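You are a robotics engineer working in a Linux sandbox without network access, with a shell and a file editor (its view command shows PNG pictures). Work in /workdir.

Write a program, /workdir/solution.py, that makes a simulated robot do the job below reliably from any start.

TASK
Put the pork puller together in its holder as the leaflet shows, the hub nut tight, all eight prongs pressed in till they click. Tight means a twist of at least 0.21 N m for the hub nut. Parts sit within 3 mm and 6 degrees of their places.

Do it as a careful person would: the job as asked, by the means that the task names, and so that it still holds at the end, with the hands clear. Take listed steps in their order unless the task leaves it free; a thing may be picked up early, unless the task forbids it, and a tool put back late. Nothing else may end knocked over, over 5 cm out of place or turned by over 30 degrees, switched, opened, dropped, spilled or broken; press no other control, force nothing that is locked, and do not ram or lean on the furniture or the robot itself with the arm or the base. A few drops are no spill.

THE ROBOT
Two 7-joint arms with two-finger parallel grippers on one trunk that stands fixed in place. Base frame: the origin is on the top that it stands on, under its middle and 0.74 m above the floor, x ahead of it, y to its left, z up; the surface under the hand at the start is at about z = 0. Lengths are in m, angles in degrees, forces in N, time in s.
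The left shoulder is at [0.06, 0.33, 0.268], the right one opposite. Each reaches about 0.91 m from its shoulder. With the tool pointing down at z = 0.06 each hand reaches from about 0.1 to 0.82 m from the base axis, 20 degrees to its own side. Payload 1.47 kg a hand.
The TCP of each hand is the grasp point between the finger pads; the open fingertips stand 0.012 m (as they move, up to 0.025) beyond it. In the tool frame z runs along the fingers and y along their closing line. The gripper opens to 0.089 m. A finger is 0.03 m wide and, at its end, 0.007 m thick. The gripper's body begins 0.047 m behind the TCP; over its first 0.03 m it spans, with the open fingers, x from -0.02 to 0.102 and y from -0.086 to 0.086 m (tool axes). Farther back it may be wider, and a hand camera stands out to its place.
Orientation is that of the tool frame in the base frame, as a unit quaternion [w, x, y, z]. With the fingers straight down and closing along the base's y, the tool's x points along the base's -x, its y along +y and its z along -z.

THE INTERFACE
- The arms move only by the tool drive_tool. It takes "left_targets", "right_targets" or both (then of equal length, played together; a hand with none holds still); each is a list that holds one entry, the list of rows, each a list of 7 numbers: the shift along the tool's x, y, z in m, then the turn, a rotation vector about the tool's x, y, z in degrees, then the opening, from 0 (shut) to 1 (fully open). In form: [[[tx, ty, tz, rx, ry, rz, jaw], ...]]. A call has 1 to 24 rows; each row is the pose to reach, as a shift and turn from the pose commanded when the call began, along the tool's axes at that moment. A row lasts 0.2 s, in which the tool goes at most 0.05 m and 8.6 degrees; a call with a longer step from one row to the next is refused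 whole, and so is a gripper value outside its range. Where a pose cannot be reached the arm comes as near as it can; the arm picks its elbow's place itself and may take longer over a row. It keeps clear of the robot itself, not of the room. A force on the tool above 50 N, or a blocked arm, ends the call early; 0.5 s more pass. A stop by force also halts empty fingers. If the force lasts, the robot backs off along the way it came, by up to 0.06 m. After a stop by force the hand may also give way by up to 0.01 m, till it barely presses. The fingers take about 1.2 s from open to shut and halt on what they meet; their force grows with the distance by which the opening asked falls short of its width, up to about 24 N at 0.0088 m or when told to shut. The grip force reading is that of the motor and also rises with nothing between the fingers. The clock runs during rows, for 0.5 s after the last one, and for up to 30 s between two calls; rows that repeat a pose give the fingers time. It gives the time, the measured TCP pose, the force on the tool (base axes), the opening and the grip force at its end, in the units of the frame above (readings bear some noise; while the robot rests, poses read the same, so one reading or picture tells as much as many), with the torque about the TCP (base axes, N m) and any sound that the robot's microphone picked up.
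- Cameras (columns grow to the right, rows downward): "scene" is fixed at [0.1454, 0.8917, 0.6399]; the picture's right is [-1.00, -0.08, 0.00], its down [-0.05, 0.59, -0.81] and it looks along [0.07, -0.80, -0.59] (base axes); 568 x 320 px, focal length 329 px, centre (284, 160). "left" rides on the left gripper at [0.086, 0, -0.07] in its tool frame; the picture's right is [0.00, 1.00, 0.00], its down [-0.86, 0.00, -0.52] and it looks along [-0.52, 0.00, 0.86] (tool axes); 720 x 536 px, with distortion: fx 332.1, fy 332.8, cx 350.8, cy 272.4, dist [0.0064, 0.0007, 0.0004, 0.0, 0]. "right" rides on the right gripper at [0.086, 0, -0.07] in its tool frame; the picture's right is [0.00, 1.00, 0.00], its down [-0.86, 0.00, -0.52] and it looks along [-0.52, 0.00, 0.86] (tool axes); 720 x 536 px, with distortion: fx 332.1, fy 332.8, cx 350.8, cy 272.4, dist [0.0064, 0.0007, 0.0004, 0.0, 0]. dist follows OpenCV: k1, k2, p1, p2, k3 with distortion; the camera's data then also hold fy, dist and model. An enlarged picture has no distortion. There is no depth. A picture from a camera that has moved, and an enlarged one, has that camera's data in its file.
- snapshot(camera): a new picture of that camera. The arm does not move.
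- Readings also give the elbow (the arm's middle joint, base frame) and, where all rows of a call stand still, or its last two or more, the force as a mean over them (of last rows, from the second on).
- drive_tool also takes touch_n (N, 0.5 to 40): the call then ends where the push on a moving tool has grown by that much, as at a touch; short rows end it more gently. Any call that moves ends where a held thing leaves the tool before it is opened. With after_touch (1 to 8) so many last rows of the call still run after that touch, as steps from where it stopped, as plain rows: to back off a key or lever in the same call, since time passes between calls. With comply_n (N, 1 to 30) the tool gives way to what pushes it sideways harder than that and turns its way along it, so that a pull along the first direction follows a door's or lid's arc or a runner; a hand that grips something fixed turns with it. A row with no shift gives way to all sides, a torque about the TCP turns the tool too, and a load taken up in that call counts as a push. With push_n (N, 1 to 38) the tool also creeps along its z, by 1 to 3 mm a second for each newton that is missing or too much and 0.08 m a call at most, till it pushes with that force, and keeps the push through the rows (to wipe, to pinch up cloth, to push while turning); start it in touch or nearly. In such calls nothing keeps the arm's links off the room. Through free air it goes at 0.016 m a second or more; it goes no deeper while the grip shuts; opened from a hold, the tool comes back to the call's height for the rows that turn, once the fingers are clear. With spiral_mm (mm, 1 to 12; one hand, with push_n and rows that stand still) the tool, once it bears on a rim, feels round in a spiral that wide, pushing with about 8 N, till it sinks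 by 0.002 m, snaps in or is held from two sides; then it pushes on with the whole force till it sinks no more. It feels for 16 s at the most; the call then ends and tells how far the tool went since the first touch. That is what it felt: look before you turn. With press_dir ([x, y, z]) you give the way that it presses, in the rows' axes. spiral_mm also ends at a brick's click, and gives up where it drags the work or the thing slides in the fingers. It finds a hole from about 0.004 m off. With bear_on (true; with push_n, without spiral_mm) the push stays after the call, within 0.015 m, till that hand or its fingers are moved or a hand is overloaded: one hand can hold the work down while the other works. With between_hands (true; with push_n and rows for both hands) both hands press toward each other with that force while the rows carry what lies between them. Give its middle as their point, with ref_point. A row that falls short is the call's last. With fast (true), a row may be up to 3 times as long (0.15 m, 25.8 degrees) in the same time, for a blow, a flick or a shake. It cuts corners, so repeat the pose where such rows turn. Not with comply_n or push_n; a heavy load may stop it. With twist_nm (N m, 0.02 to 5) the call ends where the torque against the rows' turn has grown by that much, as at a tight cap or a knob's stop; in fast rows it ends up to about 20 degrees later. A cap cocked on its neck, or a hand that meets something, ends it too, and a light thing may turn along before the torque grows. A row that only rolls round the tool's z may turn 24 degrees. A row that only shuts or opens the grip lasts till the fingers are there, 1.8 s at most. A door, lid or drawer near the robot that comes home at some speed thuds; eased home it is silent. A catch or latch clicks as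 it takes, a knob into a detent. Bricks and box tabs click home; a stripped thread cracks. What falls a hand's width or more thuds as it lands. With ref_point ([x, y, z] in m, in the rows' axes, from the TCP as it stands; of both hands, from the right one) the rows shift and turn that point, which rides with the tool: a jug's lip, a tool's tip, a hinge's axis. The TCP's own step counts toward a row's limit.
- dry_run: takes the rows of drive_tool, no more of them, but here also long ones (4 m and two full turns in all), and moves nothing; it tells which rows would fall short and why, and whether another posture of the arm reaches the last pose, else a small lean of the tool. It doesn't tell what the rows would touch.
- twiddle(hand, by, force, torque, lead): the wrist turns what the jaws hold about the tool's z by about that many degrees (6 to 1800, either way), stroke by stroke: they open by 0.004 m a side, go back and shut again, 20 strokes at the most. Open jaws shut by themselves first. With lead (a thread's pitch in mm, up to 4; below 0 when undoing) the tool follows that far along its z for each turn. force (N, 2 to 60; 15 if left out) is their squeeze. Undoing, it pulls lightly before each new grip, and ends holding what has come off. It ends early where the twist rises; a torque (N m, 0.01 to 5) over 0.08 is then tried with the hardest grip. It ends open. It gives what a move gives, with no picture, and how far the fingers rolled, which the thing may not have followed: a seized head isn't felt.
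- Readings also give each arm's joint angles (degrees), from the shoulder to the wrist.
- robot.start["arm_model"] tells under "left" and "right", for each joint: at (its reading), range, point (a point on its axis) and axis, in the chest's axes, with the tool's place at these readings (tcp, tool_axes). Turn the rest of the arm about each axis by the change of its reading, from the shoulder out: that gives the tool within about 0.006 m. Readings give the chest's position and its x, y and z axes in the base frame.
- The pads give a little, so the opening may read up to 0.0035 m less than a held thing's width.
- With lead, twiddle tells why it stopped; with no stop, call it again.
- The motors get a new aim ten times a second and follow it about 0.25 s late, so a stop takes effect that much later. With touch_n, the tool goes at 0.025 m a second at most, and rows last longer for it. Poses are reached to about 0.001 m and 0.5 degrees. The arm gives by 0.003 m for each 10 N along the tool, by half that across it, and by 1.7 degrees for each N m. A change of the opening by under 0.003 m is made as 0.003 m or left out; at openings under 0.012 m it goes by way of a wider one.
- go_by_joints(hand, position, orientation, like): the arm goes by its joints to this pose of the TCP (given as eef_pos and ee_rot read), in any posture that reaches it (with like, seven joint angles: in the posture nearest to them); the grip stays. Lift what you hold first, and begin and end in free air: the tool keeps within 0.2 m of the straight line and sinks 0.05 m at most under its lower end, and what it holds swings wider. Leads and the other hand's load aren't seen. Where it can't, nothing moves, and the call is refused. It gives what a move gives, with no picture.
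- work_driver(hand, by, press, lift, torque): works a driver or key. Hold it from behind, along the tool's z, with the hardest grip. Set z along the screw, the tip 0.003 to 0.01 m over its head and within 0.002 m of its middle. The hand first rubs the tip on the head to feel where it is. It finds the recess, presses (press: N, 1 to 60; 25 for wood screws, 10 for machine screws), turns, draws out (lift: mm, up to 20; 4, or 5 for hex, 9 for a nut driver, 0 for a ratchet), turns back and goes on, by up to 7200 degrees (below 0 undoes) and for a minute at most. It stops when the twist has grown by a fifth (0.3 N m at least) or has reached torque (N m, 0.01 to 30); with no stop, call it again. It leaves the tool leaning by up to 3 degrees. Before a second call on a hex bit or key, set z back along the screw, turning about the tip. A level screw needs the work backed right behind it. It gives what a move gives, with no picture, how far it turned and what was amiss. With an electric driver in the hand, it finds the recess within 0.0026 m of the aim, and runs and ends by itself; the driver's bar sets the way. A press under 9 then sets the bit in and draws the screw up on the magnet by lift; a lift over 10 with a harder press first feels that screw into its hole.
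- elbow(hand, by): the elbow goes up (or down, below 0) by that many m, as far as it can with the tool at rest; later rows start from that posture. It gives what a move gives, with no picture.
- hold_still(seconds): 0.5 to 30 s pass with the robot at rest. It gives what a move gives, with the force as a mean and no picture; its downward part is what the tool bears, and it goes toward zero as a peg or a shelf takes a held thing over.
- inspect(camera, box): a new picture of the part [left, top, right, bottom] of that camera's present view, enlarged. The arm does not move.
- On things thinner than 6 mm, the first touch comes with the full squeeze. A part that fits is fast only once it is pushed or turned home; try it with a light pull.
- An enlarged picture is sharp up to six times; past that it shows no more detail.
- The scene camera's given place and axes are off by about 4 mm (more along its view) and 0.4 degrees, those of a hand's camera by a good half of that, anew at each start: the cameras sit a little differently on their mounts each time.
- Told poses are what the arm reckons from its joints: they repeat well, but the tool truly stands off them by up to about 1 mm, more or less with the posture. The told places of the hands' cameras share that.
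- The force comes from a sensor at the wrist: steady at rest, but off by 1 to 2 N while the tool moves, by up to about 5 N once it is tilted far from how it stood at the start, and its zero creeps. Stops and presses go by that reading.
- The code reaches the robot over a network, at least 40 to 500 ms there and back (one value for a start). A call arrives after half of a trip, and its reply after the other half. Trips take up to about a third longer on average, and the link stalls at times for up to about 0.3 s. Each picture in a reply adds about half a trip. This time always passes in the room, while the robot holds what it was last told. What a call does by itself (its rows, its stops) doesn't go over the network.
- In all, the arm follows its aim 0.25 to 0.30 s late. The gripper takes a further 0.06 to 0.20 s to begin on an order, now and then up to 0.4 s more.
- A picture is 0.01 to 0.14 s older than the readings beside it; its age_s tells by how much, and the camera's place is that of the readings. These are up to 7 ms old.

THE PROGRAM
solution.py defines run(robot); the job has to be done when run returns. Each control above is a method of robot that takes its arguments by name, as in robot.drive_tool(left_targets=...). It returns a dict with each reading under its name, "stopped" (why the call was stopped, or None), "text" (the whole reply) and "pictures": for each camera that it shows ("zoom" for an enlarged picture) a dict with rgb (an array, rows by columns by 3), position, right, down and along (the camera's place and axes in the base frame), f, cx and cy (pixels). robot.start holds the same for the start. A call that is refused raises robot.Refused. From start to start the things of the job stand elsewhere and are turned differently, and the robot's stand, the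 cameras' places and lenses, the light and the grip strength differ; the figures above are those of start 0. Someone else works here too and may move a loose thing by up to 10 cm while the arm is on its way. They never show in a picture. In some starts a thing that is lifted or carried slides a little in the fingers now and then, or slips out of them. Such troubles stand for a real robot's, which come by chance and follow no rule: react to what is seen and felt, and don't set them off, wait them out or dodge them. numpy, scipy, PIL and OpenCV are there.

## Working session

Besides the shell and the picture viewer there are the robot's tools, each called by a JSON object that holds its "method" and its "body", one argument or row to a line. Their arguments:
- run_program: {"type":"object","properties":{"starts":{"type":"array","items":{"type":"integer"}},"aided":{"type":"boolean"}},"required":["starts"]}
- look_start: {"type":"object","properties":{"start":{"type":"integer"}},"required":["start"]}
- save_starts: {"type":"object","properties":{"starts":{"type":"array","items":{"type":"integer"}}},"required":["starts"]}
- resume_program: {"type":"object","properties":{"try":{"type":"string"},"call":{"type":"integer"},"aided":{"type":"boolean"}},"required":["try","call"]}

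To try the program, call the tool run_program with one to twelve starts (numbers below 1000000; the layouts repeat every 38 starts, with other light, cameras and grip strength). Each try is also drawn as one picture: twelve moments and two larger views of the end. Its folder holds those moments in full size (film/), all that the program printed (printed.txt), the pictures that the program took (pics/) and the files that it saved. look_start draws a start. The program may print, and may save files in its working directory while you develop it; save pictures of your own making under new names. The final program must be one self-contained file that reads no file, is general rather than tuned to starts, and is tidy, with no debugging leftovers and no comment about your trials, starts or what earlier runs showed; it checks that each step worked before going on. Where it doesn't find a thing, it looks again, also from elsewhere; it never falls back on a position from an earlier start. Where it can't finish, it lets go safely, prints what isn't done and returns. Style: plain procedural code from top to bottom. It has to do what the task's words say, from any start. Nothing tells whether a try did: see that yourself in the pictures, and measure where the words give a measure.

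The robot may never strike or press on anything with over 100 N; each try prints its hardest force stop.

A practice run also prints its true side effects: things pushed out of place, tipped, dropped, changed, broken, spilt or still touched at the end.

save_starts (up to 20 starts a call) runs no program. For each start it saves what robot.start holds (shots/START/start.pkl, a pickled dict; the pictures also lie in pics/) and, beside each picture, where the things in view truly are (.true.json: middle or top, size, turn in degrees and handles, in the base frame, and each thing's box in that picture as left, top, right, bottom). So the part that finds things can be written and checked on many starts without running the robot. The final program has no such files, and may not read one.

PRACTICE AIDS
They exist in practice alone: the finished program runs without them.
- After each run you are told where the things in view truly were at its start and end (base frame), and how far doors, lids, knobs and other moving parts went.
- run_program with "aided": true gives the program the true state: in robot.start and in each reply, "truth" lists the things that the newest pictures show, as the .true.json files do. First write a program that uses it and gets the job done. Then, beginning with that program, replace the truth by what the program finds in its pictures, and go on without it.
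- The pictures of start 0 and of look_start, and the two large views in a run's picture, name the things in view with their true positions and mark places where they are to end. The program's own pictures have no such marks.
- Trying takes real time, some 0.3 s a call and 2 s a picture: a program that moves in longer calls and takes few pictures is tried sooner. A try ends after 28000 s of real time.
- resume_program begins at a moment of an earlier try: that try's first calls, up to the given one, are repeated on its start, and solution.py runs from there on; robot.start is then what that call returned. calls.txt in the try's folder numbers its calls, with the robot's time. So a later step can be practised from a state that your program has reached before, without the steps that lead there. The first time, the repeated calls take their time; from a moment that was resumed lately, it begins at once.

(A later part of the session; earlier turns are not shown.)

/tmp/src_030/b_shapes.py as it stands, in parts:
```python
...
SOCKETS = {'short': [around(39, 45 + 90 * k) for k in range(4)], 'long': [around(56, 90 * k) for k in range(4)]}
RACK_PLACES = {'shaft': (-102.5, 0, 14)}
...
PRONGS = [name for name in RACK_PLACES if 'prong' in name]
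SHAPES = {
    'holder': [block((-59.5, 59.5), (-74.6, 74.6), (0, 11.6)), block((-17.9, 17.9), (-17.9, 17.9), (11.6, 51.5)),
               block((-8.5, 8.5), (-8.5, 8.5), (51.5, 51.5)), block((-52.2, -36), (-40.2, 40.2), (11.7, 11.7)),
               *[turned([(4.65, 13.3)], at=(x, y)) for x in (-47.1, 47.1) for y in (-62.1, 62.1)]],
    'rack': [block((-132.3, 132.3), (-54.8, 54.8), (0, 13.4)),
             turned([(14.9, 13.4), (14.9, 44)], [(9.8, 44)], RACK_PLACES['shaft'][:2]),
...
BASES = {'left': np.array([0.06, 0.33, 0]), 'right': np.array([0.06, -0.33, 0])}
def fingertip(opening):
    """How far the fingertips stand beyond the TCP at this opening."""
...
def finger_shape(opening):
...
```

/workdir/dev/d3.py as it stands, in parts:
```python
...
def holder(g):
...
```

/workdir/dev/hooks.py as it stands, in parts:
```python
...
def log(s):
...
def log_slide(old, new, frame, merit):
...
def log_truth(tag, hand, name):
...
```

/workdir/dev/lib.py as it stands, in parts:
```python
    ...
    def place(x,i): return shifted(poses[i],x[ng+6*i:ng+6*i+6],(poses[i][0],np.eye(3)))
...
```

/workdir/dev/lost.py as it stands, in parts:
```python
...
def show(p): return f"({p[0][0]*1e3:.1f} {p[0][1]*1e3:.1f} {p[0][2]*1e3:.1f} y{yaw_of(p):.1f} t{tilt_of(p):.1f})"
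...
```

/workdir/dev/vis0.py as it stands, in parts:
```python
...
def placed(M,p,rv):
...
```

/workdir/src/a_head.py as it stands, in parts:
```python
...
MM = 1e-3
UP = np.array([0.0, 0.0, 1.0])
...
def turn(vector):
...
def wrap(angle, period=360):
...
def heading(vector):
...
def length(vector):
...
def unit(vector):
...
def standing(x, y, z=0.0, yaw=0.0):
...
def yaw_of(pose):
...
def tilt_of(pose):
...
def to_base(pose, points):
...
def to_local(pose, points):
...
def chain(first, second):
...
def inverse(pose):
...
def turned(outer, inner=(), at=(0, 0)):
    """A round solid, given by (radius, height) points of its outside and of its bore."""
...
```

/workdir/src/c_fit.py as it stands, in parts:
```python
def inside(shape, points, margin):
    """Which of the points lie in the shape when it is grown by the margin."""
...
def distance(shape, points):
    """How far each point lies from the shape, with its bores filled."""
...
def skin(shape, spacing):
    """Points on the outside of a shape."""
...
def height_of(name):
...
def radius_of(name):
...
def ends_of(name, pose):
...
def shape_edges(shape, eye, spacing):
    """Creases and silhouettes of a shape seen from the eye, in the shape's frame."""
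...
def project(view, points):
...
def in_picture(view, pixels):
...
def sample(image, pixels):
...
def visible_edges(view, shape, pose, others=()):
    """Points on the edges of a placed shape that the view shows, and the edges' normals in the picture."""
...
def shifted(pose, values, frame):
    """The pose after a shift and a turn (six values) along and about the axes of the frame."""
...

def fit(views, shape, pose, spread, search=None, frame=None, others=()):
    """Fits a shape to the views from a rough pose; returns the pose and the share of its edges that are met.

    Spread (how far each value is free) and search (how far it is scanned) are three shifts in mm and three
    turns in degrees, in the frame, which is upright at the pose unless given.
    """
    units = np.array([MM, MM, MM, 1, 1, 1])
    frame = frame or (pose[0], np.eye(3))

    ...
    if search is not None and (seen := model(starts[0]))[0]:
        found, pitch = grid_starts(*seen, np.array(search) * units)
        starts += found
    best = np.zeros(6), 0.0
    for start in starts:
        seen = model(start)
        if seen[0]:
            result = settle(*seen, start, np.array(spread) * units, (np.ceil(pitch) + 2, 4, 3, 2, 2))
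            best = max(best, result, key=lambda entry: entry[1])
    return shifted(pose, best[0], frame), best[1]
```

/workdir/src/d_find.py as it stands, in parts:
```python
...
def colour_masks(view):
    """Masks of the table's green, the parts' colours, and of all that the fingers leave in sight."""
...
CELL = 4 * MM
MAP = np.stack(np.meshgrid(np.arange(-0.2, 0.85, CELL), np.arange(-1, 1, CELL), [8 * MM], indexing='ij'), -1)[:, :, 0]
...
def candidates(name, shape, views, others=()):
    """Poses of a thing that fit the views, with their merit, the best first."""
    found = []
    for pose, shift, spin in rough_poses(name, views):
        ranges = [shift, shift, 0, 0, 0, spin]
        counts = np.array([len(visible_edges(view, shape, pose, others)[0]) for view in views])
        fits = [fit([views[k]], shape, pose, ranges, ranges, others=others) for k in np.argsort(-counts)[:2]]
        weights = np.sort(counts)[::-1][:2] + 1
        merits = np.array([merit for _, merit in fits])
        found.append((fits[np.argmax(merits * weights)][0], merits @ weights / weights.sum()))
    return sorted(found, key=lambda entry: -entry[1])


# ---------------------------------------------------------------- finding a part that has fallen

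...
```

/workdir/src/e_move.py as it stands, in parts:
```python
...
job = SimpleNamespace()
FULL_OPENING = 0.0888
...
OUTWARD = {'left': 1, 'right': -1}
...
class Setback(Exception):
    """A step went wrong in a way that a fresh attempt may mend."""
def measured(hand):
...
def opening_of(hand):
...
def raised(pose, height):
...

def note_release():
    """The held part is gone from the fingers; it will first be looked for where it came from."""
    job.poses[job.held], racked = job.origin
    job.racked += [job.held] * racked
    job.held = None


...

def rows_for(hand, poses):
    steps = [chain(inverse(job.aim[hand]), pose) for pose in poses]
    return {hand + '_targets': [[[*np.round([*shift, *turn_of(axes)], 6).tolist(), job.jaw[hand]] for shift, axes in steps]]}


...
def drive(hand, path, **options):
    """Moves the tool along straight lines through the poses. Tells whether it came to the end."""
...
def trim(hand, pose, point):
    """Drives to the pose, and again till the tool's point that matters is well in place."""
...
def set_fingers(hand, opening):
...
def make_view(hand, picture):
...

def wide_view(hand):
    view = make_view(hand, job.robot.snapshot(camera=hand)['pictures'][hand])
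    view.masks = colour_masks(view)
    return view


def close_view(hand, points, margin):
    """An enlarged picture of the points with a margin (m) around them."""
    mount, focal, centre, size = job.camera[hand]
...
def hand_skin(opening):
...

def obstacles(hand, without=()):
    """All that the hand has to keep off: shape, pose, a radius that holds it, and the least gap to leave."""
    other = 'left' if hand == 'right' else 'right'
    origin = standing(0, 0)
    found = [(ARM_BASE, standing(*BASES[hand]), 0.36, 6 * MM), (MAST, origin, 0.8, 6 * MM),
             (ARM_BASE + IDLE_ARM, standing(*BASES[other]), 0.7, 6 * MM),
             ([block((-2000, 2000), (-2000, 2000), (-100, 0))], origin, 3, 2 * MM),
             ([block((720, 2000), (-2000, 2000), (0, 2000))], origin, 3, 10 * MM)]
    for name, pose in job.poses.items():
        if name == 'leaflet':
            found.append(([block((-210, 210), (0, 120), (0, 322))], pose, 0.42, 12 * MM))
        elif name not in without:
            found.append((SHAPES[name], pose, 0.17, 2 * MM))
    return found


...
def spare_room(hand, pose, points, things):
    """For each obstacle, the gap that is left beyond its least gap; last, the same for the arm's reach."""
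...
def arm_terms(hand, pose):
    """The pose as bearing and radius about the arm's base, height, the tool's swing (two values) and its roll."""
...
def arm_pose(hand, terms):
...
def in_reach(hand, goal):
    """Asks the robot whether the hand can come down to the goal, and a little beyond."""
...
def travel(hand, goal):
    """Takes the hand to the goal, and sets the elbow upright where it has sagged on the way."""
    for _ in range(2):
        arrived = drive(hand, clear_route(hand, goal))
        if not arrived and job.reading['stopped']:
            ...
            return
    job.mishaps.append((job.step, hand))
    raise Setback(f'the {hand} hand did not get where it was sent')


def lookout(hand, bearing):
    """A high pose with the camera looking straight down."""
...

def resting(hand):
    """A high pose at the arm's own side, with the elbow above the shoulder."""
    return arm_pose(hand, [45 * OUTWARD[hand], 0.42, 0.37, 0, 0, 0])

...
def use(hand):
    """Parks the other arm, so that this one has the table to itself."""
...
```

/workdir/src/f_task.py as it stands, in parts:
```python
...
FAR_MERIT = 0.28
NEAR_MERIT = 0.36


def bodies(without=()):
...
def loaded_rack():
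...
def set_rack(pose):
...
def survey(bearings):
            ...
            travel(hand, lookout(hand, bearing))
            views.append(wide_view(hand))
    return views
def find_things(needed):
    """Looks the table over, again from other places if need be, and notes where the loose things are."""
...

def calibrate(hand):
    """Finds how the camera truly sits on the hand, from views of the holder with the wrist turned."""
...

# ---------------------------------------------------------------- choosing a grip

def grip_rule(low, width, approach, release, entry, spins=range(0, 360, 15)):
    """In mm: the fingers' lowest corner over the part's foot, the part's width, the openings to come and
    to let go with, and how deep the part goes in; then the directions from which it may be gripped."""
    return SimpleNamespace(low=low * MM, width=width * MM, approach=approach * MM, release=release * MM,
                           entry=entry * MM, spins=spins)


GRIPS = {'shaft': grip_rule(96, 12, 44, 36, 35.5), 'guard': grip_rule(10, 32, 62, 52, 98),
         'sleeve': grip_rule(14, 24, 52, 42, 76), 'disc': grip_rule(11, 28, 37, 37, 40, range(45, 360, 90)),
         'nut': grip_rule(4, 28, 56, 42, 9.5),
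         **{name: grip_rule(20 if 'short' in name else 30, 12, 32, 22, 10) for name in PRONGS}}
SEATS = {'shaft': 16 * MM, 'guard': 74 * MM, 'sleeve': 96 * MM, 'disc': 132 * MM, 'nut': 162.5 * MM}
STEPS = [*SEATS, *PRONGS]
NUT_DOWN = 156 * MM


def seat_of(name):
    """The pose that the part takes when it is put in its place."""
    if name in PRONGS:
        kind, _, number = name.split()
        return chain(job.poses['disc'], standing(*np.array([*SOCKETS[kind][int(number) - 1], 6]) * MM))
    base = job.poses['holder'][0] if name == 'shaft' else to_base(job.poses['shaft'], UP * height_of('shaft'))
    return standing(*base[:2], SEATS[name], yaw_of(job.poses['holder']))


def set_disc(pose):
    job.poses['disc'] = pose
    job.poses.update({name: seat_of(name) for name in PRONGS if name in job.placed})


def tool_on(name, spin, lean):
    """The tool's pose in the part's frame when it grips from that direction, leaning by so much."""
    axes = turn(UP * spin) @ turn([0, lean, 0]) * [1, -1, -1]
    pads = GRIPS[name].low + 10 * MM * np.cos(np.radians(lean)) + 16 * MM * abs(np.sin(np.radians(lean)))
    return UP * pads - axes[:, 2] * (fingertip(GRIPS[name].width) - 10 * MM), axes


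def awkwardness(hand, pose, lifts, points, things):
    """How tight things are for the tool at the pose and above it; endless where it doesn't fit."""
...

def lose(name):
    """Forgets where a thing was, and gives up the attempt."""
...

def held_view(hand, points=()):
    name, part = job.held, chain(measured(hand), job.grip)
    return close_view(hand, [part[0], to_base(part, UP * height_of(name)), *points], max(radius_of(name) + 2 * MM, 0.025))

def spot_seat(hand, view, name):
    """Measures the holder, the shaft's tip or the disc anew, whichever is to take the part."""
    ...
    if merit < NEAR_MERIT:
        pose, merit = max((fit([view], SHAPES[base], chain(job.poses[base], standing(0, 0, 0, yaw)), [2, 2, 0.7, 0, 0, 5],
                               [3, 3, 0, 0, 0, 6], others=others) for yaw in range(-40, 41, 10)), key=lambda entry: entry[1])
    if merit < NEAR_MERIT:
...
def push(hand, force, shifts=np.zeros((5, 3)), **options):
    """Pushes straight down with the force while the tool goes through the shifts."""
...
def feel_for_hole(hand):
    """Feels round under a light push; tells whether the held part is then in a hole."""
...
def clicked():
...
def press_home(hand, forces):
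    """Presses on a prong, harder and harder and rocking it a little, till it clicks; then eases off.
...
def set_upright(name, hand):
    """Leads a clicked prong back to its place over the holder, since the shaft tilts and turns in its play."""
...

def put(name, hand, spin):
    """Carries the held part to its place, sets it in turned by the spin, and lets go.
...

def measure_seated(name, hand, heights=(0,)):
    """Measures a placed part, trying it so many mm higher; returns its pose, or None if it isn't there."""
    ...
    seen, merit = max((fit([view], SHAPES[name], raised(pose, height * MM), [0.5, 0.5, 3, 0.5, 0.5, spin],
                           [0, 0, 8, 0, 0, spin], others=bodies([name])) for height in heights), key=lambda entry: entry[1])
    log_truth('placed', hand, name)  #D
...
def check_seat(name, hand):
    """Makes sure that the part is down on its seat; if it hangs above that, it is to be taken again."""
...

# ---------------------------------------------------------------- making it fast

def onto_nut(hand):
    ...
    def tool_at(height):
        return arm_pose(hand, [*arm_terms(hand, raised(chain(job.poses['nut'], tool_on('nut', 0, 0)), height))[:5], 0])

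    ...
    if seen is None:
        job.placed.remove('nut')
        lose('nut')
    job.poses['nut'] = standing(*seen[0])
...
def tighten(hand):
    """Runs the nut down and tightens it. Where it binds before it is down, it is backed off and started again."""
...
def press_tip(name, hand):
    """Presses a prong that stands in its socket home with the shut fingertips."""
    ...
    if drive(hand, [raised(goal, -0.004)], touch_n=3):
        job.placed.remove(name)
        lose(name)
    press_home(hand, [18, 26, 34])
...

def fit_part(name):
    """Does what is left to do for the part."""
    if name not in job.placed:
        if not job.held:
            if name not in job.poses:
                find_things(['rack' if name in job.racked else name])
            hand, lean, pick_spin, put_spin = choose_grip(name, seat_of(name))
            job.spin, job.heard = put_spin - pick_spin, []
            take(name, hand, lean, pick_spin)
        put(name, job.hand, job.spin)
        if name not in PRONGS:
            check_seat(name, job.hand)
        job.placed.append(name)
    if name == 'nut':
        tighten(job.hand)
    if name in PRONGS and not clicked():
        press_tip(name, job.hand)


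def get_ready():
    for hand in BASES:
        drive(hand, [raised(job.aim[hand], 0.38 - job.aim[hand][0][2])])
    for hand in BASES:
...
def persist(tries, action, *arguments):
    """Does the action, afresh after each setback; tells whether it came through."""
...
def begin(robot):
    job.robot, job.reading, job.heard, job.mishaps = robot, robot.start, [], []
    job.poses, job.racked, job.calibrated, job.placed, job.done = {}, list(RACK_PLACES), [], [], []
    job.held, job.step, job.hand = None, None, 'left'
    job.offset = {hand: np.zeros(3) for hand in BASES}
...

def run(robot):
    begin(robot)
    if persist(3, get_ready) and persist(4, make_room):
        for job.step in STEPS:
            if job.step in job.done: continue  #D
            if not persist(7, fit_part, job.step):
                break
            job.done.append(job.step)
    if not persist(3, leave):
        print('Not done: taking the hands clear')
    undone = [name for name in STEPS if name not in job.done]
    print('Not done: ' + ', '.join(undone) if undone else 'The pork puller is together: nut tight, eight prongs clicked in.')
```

```bash
cd /workdir; cp -r src /tmp/src_pre_recovery; python3 - <<'E'
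import re
p='src/d_find.py'; s=open(p).read()
s=s[:s.index('# ---------------------------------------------------------------- finding a part that has fallen')]
s+='''# ---------------------------------------------------------------- finding a part that may lie any way

COLOURS = {'guard': 'red', 'disc': 'grey', 'sleeve': 'yellow', 'nut': 'yellow'}
KEYED = ('shaft', 'disc')


def ground_heights(others):
    """How high the uppermost thing reaches over each cell of the map."""
    heights, levels = np.zeros(MAP.shape[:2]), np.arange(0.5, 220, 1.5) * MM
    for shape, pose in others:
        near = length((MAP - pose[0])[..., :2]) < 0.15
        columns = (MAP[near] * [1, 1, 0])[:, None] + levels[:, None] * UP
        heights[near] = np.maximum(heights[near], (inside(shape, to_local(pose, columns), 0) * levels).max(1))
    return heights


def open_cells(place, radius, leaflet):
    """The cells around the place, but for those under the leaflet and the robot."""
    beside = to_local(standing(*leaflet[0], yaw_of(leaflet)), MAP)
    free = (length((MAP - place)[..., :2]) < radius) & (MAP[..., 0] > -0.05) & (MAP[..., 0] < 0.7)
    free &= (beside[..., 1] < 0) | (abs(beside[..., 0]) > 0.22)
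    for base in (*BASES.values(), 0):
        free &= length(MAP - base) > 0.07
    return np.argwhere(free)


def tilt_step(name):
    """The step between tilts that moves the part's ends by about two cells."""
    return 90 / np.ceil(max(height_of(name) / 2, radius_of(name)) * np.pi / 4 / CELL)


def attitudes(name):
    step, steepest = tilt_step(name), 45 if name in ('guard', 'disc') else 91 if name in COLOURS else 130
    return [turn(UP * azimuth) @ turn([0, -tilt, 0]) for tilt in np.arange(0, steepest, step)
            for azimuth in np.linspace(0, 360, int(360 * np.sin(np.radians(tilt)) / step) + 1, endpoint=False)]


def resting_places(points, cells, ground):
    """Lets a part, given by points about its middle, down on each of the cells; returns its middles."""
    points, strides = points[np.argsort(points[:, 2])], [ground.shape[1], 1]
    underside = points[np.unique(np.round(points[:, :2] / (2 * CELL)), axis=0, return_index=True)[1]]
    steps = np.round(underside[:, :2] / CELL).astype(int) @ strides
    heights = (ground.ravel()[(cells @ strides)[:, None] + steps] - underside[:, 2]).max(1)
    return np.c_[MAP[tuple(cells.T)][:, :2], heights]


def strange_edges(view, known):
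    """For eight directions, how clear an edge passes near each pixel, but for the edges of known things."""
    free = view.masks['seen'].copy()
    for name, pose in known.items():
        points, normals = visible_edges(view, SHAPES[name], pose)
        pixels, along = project(view, points), normals[:, ::-1] * [7, -7]
        cv2.polylines(free, np.int32(np.stack([pixels - along, pixels + along], 1)), False, 0, 7)
        if len(points) and name in ('leaflet', 'shaft', *PRONGS):
            cv2.fillConvexPoly(free, cv2.convexHull(np.int32(project(view, to_base(pose, skin(SHAPES[name], 0.02))))), 0)
    angles, near = np.arange(8) * np.pi / 4, cv2.getStructuringElement(cv2.MORPH_ELLIPSE, (9, 9))
    return np.array([cv2.dilate(np.float32(free * (view.field @ [-np.cos(a), -np.sin(a)])), near) for a in angles])


def half_outline(name):
    """Edge points of the part's round body, about its middle, on one side of it."""
    body = [solid for solid in SHAPES[name][:2] if 'outer' in solid and not solid['at'].any()]
    if name == 'shaft':
        body.append(turned([(7, 1.5), (7, 44.5)]))
    edges = shape_edges(body, np.array([9.0, 0, 0]), 3 * MM) - np.r_[0, 0, height_of(name) / 2, 0, 0, 0]
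    edges = edges[(edges[:, 1] > 0) & ((abs(edges[:, 5]) > 0.5) | (edges[:, 0] > 3.5 * MM) | (name in COLOURS))]
    return edges[np.linspace(0, len(edges) - 1, 30).astype(int)]


def outline_support(view, strange, colour, edges, middles, axis):
    """How well the view bears out both sides of a round part about each of the middles."""
    across, met = unit(np.cross(axis, view.pose[0] - middles)), []
    for side in (-1, 1):
        frames = np.stack([np.cross(across, axis), side * across, axis + 0 * across], 1)
        points = middles[:, None] + edges[:, :3] @ frames
        pixels = project(view, points)
        ways = project(view, points + edges[:, 3:] * MM @ frames) - pixels
        x, y = np.moveaxis(np.clip(pixels + 0.5, 0, np.array(view.rgb.shape[1::-1]) - 1).astype(int), -1, 0)
        bins = np.round(np.arctan2(ways[..., 1], ways[..., 0]) * 8 / np.pi).astype(int) % 8
        met.append(strange[bins, y, x] * in_picture(view, pixels))
        if colour:
            met[-1] += 0.4 * sample(view.masks[colour], project(view, middles[:, None] + 0.7 * edges[:, :3] @ frames))
    return (np.min(met, axis=0) + np.mean(met, axis=0)).mean(1) / 2


def likely_poses(name, views, known, cells):
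    """The few poses over the cells, standing, lying or leaning, in which the part best explains the views."""
    ground = ground_heights([(SHAPES[other], pose) for other, pose in known.items()])
    half, edges = UP * height_of(name) / 2, half_outline(name)
    points, stranges = skin(SHAPES[name], 6 * MM) - half, [strange_edges(view, known) for view in views]
    found, poses = [], []
    for axes in attitudes(name):
        middles = resting_places(points @ axes.T, cells, ground)
        for stride, count in ((7, 150), (1, 10)):
            scores = sum(outline_support(view, strange, COLOURS.get(name), edges[stride // 2::stride], middles, axes[:, 2])
                         for view, strange in zip(views, stranges))
            best = np.argsort(-scores)[:count]
            middles, scores = middles[best], scores[best]
        found += [(score, (middle - axes @ half, axes)) for score, middle in zip(scores, middles)]
    for score, pose in sorted(found, key=lambda entry: -entry[0]):
        if len(poses) < 8 and all(length(ends_of(name, pose) - ends_of(name, other)).max() > 0.015 for other in poses):
            poses.append(pose)
            log(f'   lead {score / len(views):.2f} {show(pose)} axis {pose[1][:, 2]}')  #D
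    return poses


def fit_roll(views, name, pose, others):
    """Finds how the shaft or the disc is turned about its own axis."""
    rolled = [chain(pose, standing(0, 0, 0, roll)) for roll in range(-45, 45, 10)]
    return max((fit(views, SHAPES[name], start, [0.7, 0.7, 0.7, 0.3, 0.3, 5], [0, 0, 0, 0, 0, 5], start, others)
                for start in rolled), key=merit_of)


def fit_stray(name, guess, views, others):
    """Fits a part that may lie any way. Its merit is that in the two views that show it best."""
    ranges = [5, 5, 8, 0.7 * tilt_step(name), 0.7 * tilt_step(name), 0]
    pose, _ = fit(views, SHAPES[name], guess, ranges, ranges, (ends_of(name, guess).mean(0), guess[1]), others)
    if name in KEYED:
        pose, _ = fit_roll(views, name, pose, others)
    merits = [fit([view], SHAPES[name], pose, [1, 1, 1, 0.5, 0.5, 0], others=others)[1] for view in views]
    log(f'   stray {show(pose)} mid {ends_of(name, pose).mean(0) / MM} axis {pose[1][:, 2]} q {np.array(merits)}')  #D
    if abs(pose[0][2]) < 3 * MM and tilt_of(pose) < tilt_step(name) / 3:
        pose = standing(*pose[0][:2], 0, yaw_of(pose))
    return pose, np.mean(sorted(merits)[-2:])
'''
s=s.replace("    return sorted(found, key=lambda entry: -entry[1])\n","    return sorted(found, key=merit_of, reverse=True)\n")
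open(p,'w').write(s)

p='src/c_fit.py'; s=open(p).read()
s=s.replace("def fit(views, shape,","def merit_of(result):\n    return result[1]\n\n\ndef fit(views, shape,")
s=s.replace("best = max(best, result, key=lambda entry: entry[1])","best = max(best, result, key=merit_of)")
open(p,'w').write(s)

p='src/e_move.py'; s=open(p).read()
a=s.index('def note_release():'); b=s.index('def rows_for(')
s=s[:a]+'''def note_loss(name, pose, place):
    """Notes where a lost part last stood, and where to look for it: round the place first, then all over."""
    table = [np.array([x, y, 0]) for x in (0.14, 0.36, 0.58) for y in np.arange(-0.55, 0.56, 0.22)]
    job.lost[name] = pose, sorted([place * [1, 1, 0], *table], key=lambda spot: length(spot - place))


def check_hold(hand):
    name = job.held
    if name and hand == job.hand and opening_of(hand) < job.width - 8 * MM:
        job.held, place = None, chain(measured(hand), job.grip)[0]
        back = (job.origin[0] - place) * [1, 1, 0]
        note_loss(name, job.origin, place + unit(back) * min(length(back), 0.04))
        raise Setback(f'the {name} slipped out of the fingers')


def mishap(trouble):
    """A setback that counts against the way in which the part was being taken."""
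    job.mishaps.append(job.way)
    return Setback(trouble)


'''+s[b:]
s=s.replace('''    job.mishaps.append((job.step, hand))
    raise Setback(f'the {hand} hand did not get where it was sent')''','''    raise mishap(f'the {hand} hand did not get where it was sent')''')
s=s.replace('''def resting(hand):
    """A high pose at the arm's own side, with the elbow above the shoulder."""
    return arm_pose(hand, [45 * OUTWARD[hand], 0.42, 0.37, 0, 0, 0])''','''def resting(hand, bearing=45):
    """A high, upright pose with the elbow above the shoulder."""
    return arm_pose(hand, [bearing * OUTWARD[hand], 0.42, 0.37, 0, 0, 0])''')
s=s.replace('''def wide_view(hand):
    view = make_view(hand, job.robot.snapshot(camera=hand)['pictures'][hand])
    view.masks = colour_masks(view)
    return view
''','''def wide_view(hand):
    return make_view(hand, job.robot.snapshot(camera=hand)['pictures'][hand])


def with_colours(view):
    view.masks = colour_masks(view)
    return view
''')
s=s.replace('''def obstacles(hand, without=()):''','''def lowest_finger(pose, opening):
    return to_base(pose, skin(finger_shape(opening), 0.05))[:, 2].min()


def obstacles(hand, without=()):''')
open(p,'w').write(s)

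p='src/f_task.py'; s=open(p).read()
s=s.replace("views.append(wide_view(hand))","views.append(with_colours(wide_view(hand)))")
s=s.replace('''def calibrate(hand):''','''def look_round(place):
    """Enlarged views of the place from three sides."""
    hand = min(BASES, key=lambda hand: length(place - BASES[hand]) - 0.1 * (hand == job.hand))
    use(hand)
    set_fingers(hand, FULL_OPENING)
    bearing, views = np.clip(heading(place - BASES[hand]) * OUTWARD[hand], -58, 60), []
    for pose in (resting(hand, bearing), lookout(hand, bearing - 20), lookout(hand, bearing + 20)):
        travel(hand, pose)
        views.append(with_colours(close_view(hand, place + 0.04 * UP, 0.17)))
    return views


def find_stray(name):
    """Searches for a part that has fallen or been moved. It may also be where it last stood, or in its seat."""
    if name not in job.lost:
        note_loss(name, seat_of(name), job.poses['holder'][0])
    last, places = job.lost[name]
    while places:
        views = look_round(places[0])
        log_search(name, views, places[0])  #D
        cells = open_cells(places.pop(0), 0.16, job.poses['leaflet'])
        guesses = [last, seat_of(name), raised(seat_of(name), 0.016), *likely_poses(name, views, job.poses, cells)]
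        pose, merit = max((fit_stray(name, guess, views, bodies()) for guess in guesses), key=merit_of)
        if merit > NEAR_MERIT:
            job.poses[name] = pose
            log_truth('found', job.hand, name)  #D
            return
    raise Setback(f'the {name} is nowhere to be seen')


def calibrate(hand):''')
a=s.index('# ---------------------------------------------------------------- choosing a grip'); b=s.index('def held_view(')
s=s[:a]+'''# ---------------------------------------------------------------- choosing a grip

def grip_rule(low, lying, width, approach, release, entry, spins=range(0, 360, 15)):
    """In mm: the fingers' lowest corner over the foot of the standing and of the lying part, its width, the
    openings to come and to let go with, and how deep it goes in; then the sides from which it may be gripped."""
    return SimpleNamespace(low=low * MM, lying=lying * MM, width=width * MM, approach=approach * MM,
                           release=release * MM, entry=entry * MM, spins=spins)


GRIPS = {'shaft': grip_rule(96, 64, 12, 36, 36, 35.5), 'guard': grip_rule(10, 10, 32, 56, 52, 98),
         'sleeve': grip_rule(14, 4, 24, 44, 42, 76), 'disc': grip_rule(11, 11, 28, 37, 37, 40, range(45, 360, 90)),
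         'nut': grip_rule(4, -2, 28, 48, 42, 9.5),
         **{name: grip_rule(*((20, 13) if 'short' in name else (30, 24)), 12, 32, 22, 10) for name in PRONGS}}
SEATS = {'shaft': 16 * MM, 'guard': 74 * MM, 'sleeve': 96 * MM, 'disc': 132 * MM, 'nut': 162.5 * MM}
STEPS = [*SEATS, *PRONGS]
NUT_DOWN = 156 * MM


def seat_of(name):
    """The pose that the part takes when it is put in its place."""
    if name in PRONGS:
        kind, _, number = name.split()
        return chain(job.poses['disc'], standing(*np.array([*SOCKETS[kind][int(number) - 1], 6]) * MM))
    base = job.poses['holder'][0] if name == 'shaft' else to_base(job.poses['shaft'], UP * height_of('shaft'))
    return standing(*base[:2], SEATS[name], yaw_of(job.poses['holder']))


def set_disc(pose):
    job.poses['disc'] = pose
    job.poses.update({name: seat_of(name) for name in PRONGS if name in job.placed})


def spun(pose, spin):
    return chain(pose, standing(0, 0, 0, spin))


def tool_on(name, lean, depth=None):
    """The tool's pose in the part's frame. With a depth, the fingers reach only so far past a lying part's axis."""
    rule, axes = GRIPS[name], turn([0, lean, 0]) * [1, -1, -1]
    cos, sin = np.cos(np.radians(lean)), abs(np.sin(np.radians(lean)))
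    low, past = (rule.low, 10 * MM * sin) if depth is None else (rule.lying, depth - 16 * MM * cos)
    return np.array([-np.sign(lean) * past, 0, low + 16 * MM * sin]) - axes[:, 2] * fingertip(rule.width), axes


def grip_styles(name):
    """Ways to hold the part as it now rests, each with a cost."""
    tilt, styles = tilt_of(job.poses[name]), []
    if tilt < 70:
        styles += [(max(lean / 3, -lean / 2), tool_on(name, lean)) for lean in (0, 10, 20, 30, 40, -12, -24, -35, -45, -58)]
    if tilt > 30:
        styles += [(3 * (11 - depth), tool_on(name, lean, depth * MM)) for lean in (45, -60, -75) for depth in (11, 8, 5.5, 3.5)]
    return styles


def awkwardness(hand, pose, lifts, points, things, leeway=0):
    """How tight things are for the tool at the pose and above it; endless where it doesn't fit."""
    room = np.inf
    for lift in lifts:
        room = np.minimum(room, spare_room(hand, raised(pose, lift), points, things))
        if room.min() < -leeway:
            return np.inf
    return 10 * (np.maximum(1 - room / 0.025, 0) ** 2).sum() + (arm_terms(hand, pose)[5] / 90) ** 2


def seat_costs(name, hand, seat, style, spins, leeway=0):
    """How awkward it is to hold the part at the seat, for each spin about its axis."""
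    points, things = hand_skin(GRIPS[name].release), obstacles(hand, [name] + ([] if name in PRONGS else list(SEATS)))
    return {spin: awkwardness(hand, chain(spun(seat, spin), style), (0, GRIPS[name].entry + 0.03), points, things, leeway)
            for spin in spins}


def grip_plans(name, seat):
    """Yields plans, those with most room first: cost, hand, style's number, and spins at the part and at the seat."""
    rule, here, styles = GRIPS[name], job.poses[name], grip_styles(name)
    upper_side = round(heading(here[1][2])) if tilt_of(here) > 30 else 0
    spins, points, ways, plans = [spin + upper_side for spin in rule.spins], hand_skin(rule.approach), [], []
    for hand in BASES:
        reach = length(here[0] - BASES[hand]) ** 2 + length(seat[0] - BASES[hand]) ** 2
        failed = [way[2] for way in job.mishaps if way[:2] == (name, hand)]
        ways += [(cost + 5 * reach + 3 * len(failed) + 8 * failed.count(k), hand, k) for k, (cost, _) in enumerate(styles)]
    for cost, hand, k in sorted(ways):
        while plans and plans[0][0] < cost:
            yield plans.pop(0)
        things = obstacles(hand, [name])
        picks = {spin: awkwardness(hand, chain(spun(here, spin), styles[k][1]), (0, 0.03, 0.07), points, things)
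                 for spin in spins}
        pairs = [(a, b) for a in spins for b in spins if picks[a] < np.inf and (name not in KEYED or (a - b) % 90 == 0)]
        puts = seat_costs(name, hand, seat, styles[k][1], {b for _, b in pairs})
        plans = sorted(plans + [(cost + picks[a] + puts[b], hand, k, a, b) for a, b in pairs if puts[b] < np.inf])
    yield from plans


def choose_grip(name, seat):
    """The best plan in which the robot itself finds both ends in reach: its cost, hand and grip on the part."""
    styles, answers = grip_styles(name), {}
    for cost, hand, k, pick_spin, put_spin in grip_plans(name, seat):
        job.way = name, hand, k
        use(hand)
        for end, spin, pose in (('pick', pick_spin, job.poses[name]), ('put', put_spin, seat)):
            if (hand, k, end, spin) not in answers:
                answers[hand, k, end, spin] = in_reach(hand, chain(spun(pose, spin), styles[k][1]))
            if not answers[hand, k, end, spin]:
                break
        else:
            log(f'plan {name} cost {cost:.1f} {hand} style {k} {pick_spin} {put_spin} after {len(answers)}')  #D
            return cost, hand, chain(standing(0, 0, 0, pick_spin), styles[k][1])
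    if name in ('sleeve', 'nut') and tilt_of(job.poses[name]) > 70:
        job.poses[name] = chain(job.poses[name], (UP * height_of(name), turn([180, 0, 0])))
    log(f'no plan after {len(answers)}')  #D
    raise Setback(f'no way to reach the {name}')


def choose_spin(hand, seat):
    """How to turn the held part at the seat, so that the hand has most room there; None if it has none."""
    name, style = job.held, inverse(job.grip)
    costs = seat_costs(name, hand, seat, style, range(0, 360, 90 if name in KEYED else 15), 2 * MM)
    return next((spin for spin in sorted(costs, key=costs.get)
                 if costs[spin] < np.inf and in_reach(hand, chain(spun(seat, spin), style))), None)


# ---------------------------------------------------------------- taking a part

def lose(name):
    """Forgets where a thing was, and gives up the attempt."""
    pose = job.poses.pop(name)
    for carried in job.racked if name == 'rack' else ():
        del job.poses[carried]
    job.racked = [other for other in job.racked if other != name]
    job.placed = [other for other in job.placed if other != name]
    note_loss(name, pose, pose[0])
    raise mishap(f'the {name} is not where it was')


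def spot_part(hand, name, search):
    """Measures the part where it is thought to rest, with the rack if it stands in that."""
    pose = job.poses[name]
    ends = ends_of(name, pose)
    if name in job.racked:
        view = close_view(hand, ends, 0.03 + search * MM)
        ranges = [search, search, 0, 0, 0, search / 4]
        rack, merit = fit([view], loaded_rack(), job.poses['rack'], ranges, ranges, (pose[0], np.eye(3)),
                          bodies(['rack', *job.racked]))
        if merit < FAR_MERIT:
            lose('rack')
        set_rack(rack)
        if fit([view], SHAPES[name], job.poses[name], [0.3, 0.3, 0.3, 0.3, 0.3, 0], others=bodies([name]))[1] < TRACE:
            lose(name)
        return
    view = close_view(hand, ends, radius_of(name) + (search + 4) * MM)
    askew = tilt_of(pose) > 0
    spin = search / 2 * (name == 'disc' or tilt_of(pose) > 30)
    seen, merit = fit([view], SHAPES[name], pose, [search, search, 0.5, askew, askew, spin],
                      [search, search, 0, 0, 0, spin], (ends.mean(0), np.eye(3)), bodies([name]))
    if merit < (NEAR_MERIT if name in COLOURS else FAR_MERIT):
        lose(name)
    job.poses[name] = seen


def take(name, hand, on_part):
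    """Grips the part and lifts it clear of where it rested."""
    def tool_at(height):
        return raised(chain(job.poses[name], on_part), height)

    rule = GRIPS[name]
    top = max(ends_of(other, job.poses[other])[:, 2].max() for other in (job.racked if name in job.racked else [name]))
    above = max(top + 0.012 - lowest_finger(tool_at(0), rule.approach), 0.04)
    set_fingers(hand, rule.approach)
    travel(hand, tool_at(above))
    spot_part(hand, name, 12)
    trim(hand, tool_at(above), to_base(tool_at(above), 0.02 * UP))
    if not drive(hand, [tool_at(0)], touch_n=4):
        raise mishap(f'the fingers did not get down to the {name}')
    spot_part(hand, name, 3)
    if length(tool_at(0)[0] - measured(hand)[0]) > 0.8 * MM:
        trim(hand, tool_at(0), to_base(tool_at(0), 0.02 * UP))
    set_fingers(hand, 0)
    job.width = opening_of(hand)
    if abs(job.width - rule.width) > 3.5 * MM:
        raise mishap(f'the fingers did not close on the {name}')
    job.held, job.origin = name, job.poses.pop(name)
    job.grip = chain(inverse(measured(hand)), job.origin)
    job.grip[0][1] = 0
    job.racked = [other for other in job.racked if other != name]
    log_truth('gripped', hand, name)  #D
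    drive(hand, [raised(job.aim[hand], 0.045 if name == 'shaft' else 0.03)])
    if opening_of(hand) < job.width - 1.5 * MM:
        set_back(hand)
        raise Setback(f'the {name} slid through the fingers')


def set_back(hand):
    """Lowers the held part, which is over the place that it came from, till it rests, and lets go."""
    name = job.held
    drive(hand, [chain(job.origin, inverse(job.grip))], touch_n=3)
    job.held, job.poses[name] = None, job.origin
    set_fingers(hand, GRIPS[name].release)


def put_back(hand):
    travel(hand, raised(chain(job.origin, inverse(job.grip)), 0.05))
    set_back(hand)
    drive(hand, [raised(job.aim[hand], 0.05)])


def hemmed_in(name):
    """Tells whether it would be hard to get at the part once those before it are on the holder."""
    real = dict(job.poses)
    try:
        for earlier in STEPS[:STEPS.index(name)]:
            job.poses[earlier] = seat_of(earlier)
        return choose_grip(name, seat_of(name))[0] > 17
    except Setback:
        return True
    finally:
        job.poses = real


def free_spot(name):
    """A place on the table near the part, with room all round."""
    spots = np.array([(x, y, 0.02) for x in np.arange(0.18, 0.46, 0.02) for y in np.arange(-0.6, 0.61, 0.02)])
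    gaps = [distance(shape, to_local(pose, spots)) for shape, pose in bodies([name])]
    gaps += [length(spots - place) - 0.12 for place in (*BASES.values(), job.poses['holder'][0])]
    merit = np.minimum(np.min(gaps, axis=0) - radius_of(name), 0.1) - 0.1 * length(spots - job.poses[name][0])
    return standing(*spots[merit.argmax()][:2], 0, yaw_of(job.poses[name]))


def make_room(name):
    """Moves the part aside if the growing stack would hem it in."""
    if not job.held:
        if name not in job.poses:
            find_stray(name)
        if not hemmed_in(name):
            return
        spot = free_spot(name)
        take(name, *choose_grip(name, spot)[1:])
        spin = choose_spin(job.hand, spot)
        if spin is not None:
            job.origin = spun(spot, spin)
    put_back(job.hand)


# ---------------------------------------------------------------- putting a part in

def spot_held(hand, view, slides):
    """Measures how the held part now sits in the fingers. It may have slid down by about so many mm, or swung."""
    name, tool = job.held, measured(hand)
    part, twist = chain(tool, job.grip), 3 * (name == 'disc')
    across, along = tool[1][:, 1], part[1][:, 2]
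    pads = to_base(tool, UP * 0.012), np.c_[np.cross(across, along), across, along]
    pose, merit = fit([view], SHAPES[name], part, [1.2, 0.8, 1.2, 0.5, 1, twist], [2, 1.5, 2, 0, 2, twist], pads, bodies())
    moved = [raised(part, -slide * MM) for slide in slides]
    if merit < FAR_MERIT:
        moved += [shifted(part, np.array([0, 0, 0, 0, swing, 0]), pads) for swing in range(-60, 61, 12) if swing]
    for start in moved:
        other, other_merit = fit([view], SHAPES[name], start, [0.4, 0.8, 3, 0.5, 2, twist], [0, 1.5, 8, 0, 8, twist],
                                 pads, bodies())
        if other_merit > max(merit + 0.08, 0.4):
            pose, merit = other, other_merit
    log_slide(part, pose, pads, merit)  #D
    if merit > FAR_MERIT:
        job.grip = chain(inverse(tool), pose)


def spot_square(hand, view):
    """Measures how the square end of the held shaft is turned."""
    part = chain(measured(hand), job.grip)
    roll = yaw_of(chain(inverse(part), fit_roll([view], 'shaft', part, bodies())[0]))
    job.grip, job.origin = spun(job.grip, roll), spun(job.origin, roll)
    log(f'   roll {roll:.1f}')  #D


'''+s[b:]
s=s.replace("NEAR_MERIT = 0.36\n","NEAR_MERIT = 0.36\nTRACE = 0.16\n")
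s=s.replace("return close_view(hand, [part[0], to_base(part, UP * height_of(name)), *points],","return close_view(hand, [*ends_of(name, part), *points],")
s=s.replace('''        pose, merit = max((fit([view], SHAPES[base], chain(job.poses[base], standing(0, 0, 0, yaw)), [2, 2, 0.7, 0, 0, 5],
                               [3, 3, 0, 0, 0, 6], others=others) for yaw in range(-40, 41, 10)), key=lambda entry: entry[1])''','''        pose, merit = max((fit([view], SHAPES[base], spun(job.poses[base], yaw), [2, 2, 0.7, 0, 0, 5], [3, 3, 0, 0, 0, 6],
                               others=others) for yaw in range(-40, 41, 10)), key=merit_of)''')
a=s.index('def put(name, hand, spin):'); b=s.index('def measure_seated(')
s=s[:a]+'''def put(name, hand):
    """Carries the held part to its place, sets it in, and lets go.

    The guard slides the last bit by itself, as the hand would meet the shaft's tip.
    """
    rule, short = GRIPS[name], 24 * MM if name == 'guard' else 0
    unsure = name == 'shaft' and name in job.lost

    def tool_at(height):
        return chain(chain(seat_of(name), standing(0, 0, height, spin)), inverse(job.grip))

    def is_in():
        depth = rule.entry - to_local(seat_of(name), chain(measured(hand), job.grip)[0])[2]
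        log(f'   depth {depth / MM:.1f} of {rule.entry / MM:.1f}')  #D
        return depth > max(rule.entry - short - 6 * MM, 5 * MM)

    view = held_view(hand, [chain(measured(hand), job.grip)[0] - 0.03 * UP])
    spot_held(hand, view, (6, 20, 34))
    if unsure:
        spot_square(hand, view)
    spin = choose_spin(hand, seat_of(name))
    if spin is None:
        put_back(hand)
        raise mishap(f'the {name} cannot be put in as it is held')
    travel(hand, tool_at(rule.entry + 0.03))
    for twist in (0, 6, -12):
        mouth = seat_of(name)[0] + UP * rule.entry
        view = held_view(hand, [mouth])
        spot_held(hand, view, (6, 20))
        if name not in ('guard', 'disc'):
            spot_seat(hand, view, name)
        spin += twist * unsure
        log_truth('above', hand, name)  #D
        trim(hand, tool_at(rule.entry + 4 * MM), mouth)
        drive(hand, [tool_at(short or -2 * MM)], touch_n=4)
        if not is_in():
            feel_for_hole(hand)
        if is_in() and name in PRONGS:
            press_home(hand, [15])
        if is_in() and (name not in PRONGS or clicked() or feel_for_hole(hand)):
            break
        drive(hand, [tool_at(rule.entry + 0.03)])
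    else:
        raise Setback(f'the {name} does not go in')
    if job.reading[hand + '_ft_force'][2] > 4:
        push(hand, 1)
    if name in PRONGS and clicked():
        set_upright(name, hand)
    job.held, job.poses[name] = None, spun(seat_of(name), spin * (name == 'disc'))
    set_fingers(hand, rule.release)
    top = job.poses[name][0][2] + max(height_of(name), rule.entry)
    drive(hand, [raised(job.aim[hand], top + 0.012 - lowest_finger(job.aim[hand], rule.release))])


'''+s[b:]
s=s.replace("for height in heights), key=lambda entry: entry[1])","for height in heights), key=merit_of)")
s=s.replace('''# ---------------------------------------------------------------- making it fast
''','''def fell_into_place(name):
    """Tells whether a part that was lost has come to rest in its seat, and notes it there if so."""
    pose, seat = job.poses[name], seat_of(name)
    askew = wrap(yaw_of(pose) - yaw_of(seat), 90) if name in KEYED else 0
    if length(pose[0] - seat[0]) > 4 * MM or tilt_of(pose) > 10 or name == 'disc' and abs(askew) > 3:
        return False
    job.poses[name] = standing(*seat[0], yaw_of(pose)) if name == 'disc' else seat
    return True


# ---------------------------------------------------------------- making it fast
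''')
s=s.replace("chain(job.poses['nut'], tool_on('nut', 0, 0))","chain(job.poses['nut'], tool_on('nut', 0))")
s=s.replace("        job.placed.remove('nut')\n","").replace("        job.placed.remove(name)\n        lose(name)","        lose(name)")
a=s.index('def fit_part(name):'); b=s.index('def get_ready():')
s=s[:a]+'''def fit_part(name):
    """Does what is left to do for the part."""
    if name not in job.placed and not job.held:
        if name not in job.poses and name in job.racked:
            find_things(['rack'])
        if name not in job.poses:
            find_stray(name)
        if not fell_into_place(name):
            job.heard = []
            take(name, *choose_grip(name, seat_of(name))[1:])
    if job.held:
        put(name, job.hand)
        if name not in PRONGS:
            check_seat(name, job.hand)
    job.placed.append(name)
    if name == 'nut':
        tighten(job.hand)
    if name in PRONGS and not clicked():
        press_tip(name, job.hand)


'''+s[b:]
s=s.replace("job.held, job.step, job.hand = None, None, 'left'","job.held, job.hand, job.way, job.lost = None, 'left', (), {}")
s=s.replace("job.poses, job.racked, job.calibrated, job.placed, job.done = {}, list(RACK_PLACES), [], [], []","job.poses, job.racked, job.calibrated, job.placed = {}, list(RACK_PLACES), [], []")
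a=s.index('def run(robot):')
s=s[:a]+'''def run(robot):
    begin(robot)
    undone = list(STEPS)
    undone = [name for name in undone if name not in job.placed]  #D
    if persist(3, get_ready):
        for name in ('sleeve', 'disc', 'nut'):
            persist(4, make_room, name)
        while undone and persist(8, fit_part, undone[0]):
            undone.pop(0)
    if not persist(3, leave):
        print('Not done: taking the hands clear')
    print('Not done: ' + ', '.join(undone) if undone else 'The pork puller is together: nut tight, eight prongs clicked in.')
'''
open(p,'w').write(s)
E
grep -n "job.step\|job.done\|job.spin\|note_release\|origin\[" src/*.py; grep -h "end real" runs/030*/log.txt
```

```text
src/e_move.py:45:        back = (job.origin[0] - place) * [1, 1, 0]
[722] end real 730s cpu 77s
[771] end real 762s cpu 78s
[170] end real 227s cpu 32s
[954] end real 848s cpu 84s
[452] end real 388s cpu 31s
[860] end real 826s cpu 72s
[974] end real 862s cpu 64s
[810] end real 792s cpu 84s
[735] end real 704s cpu 75s
[237] end real 241s cpu 34s
[808] end real 784s cpu 87s
[939] end real 838s cpu 73s
```

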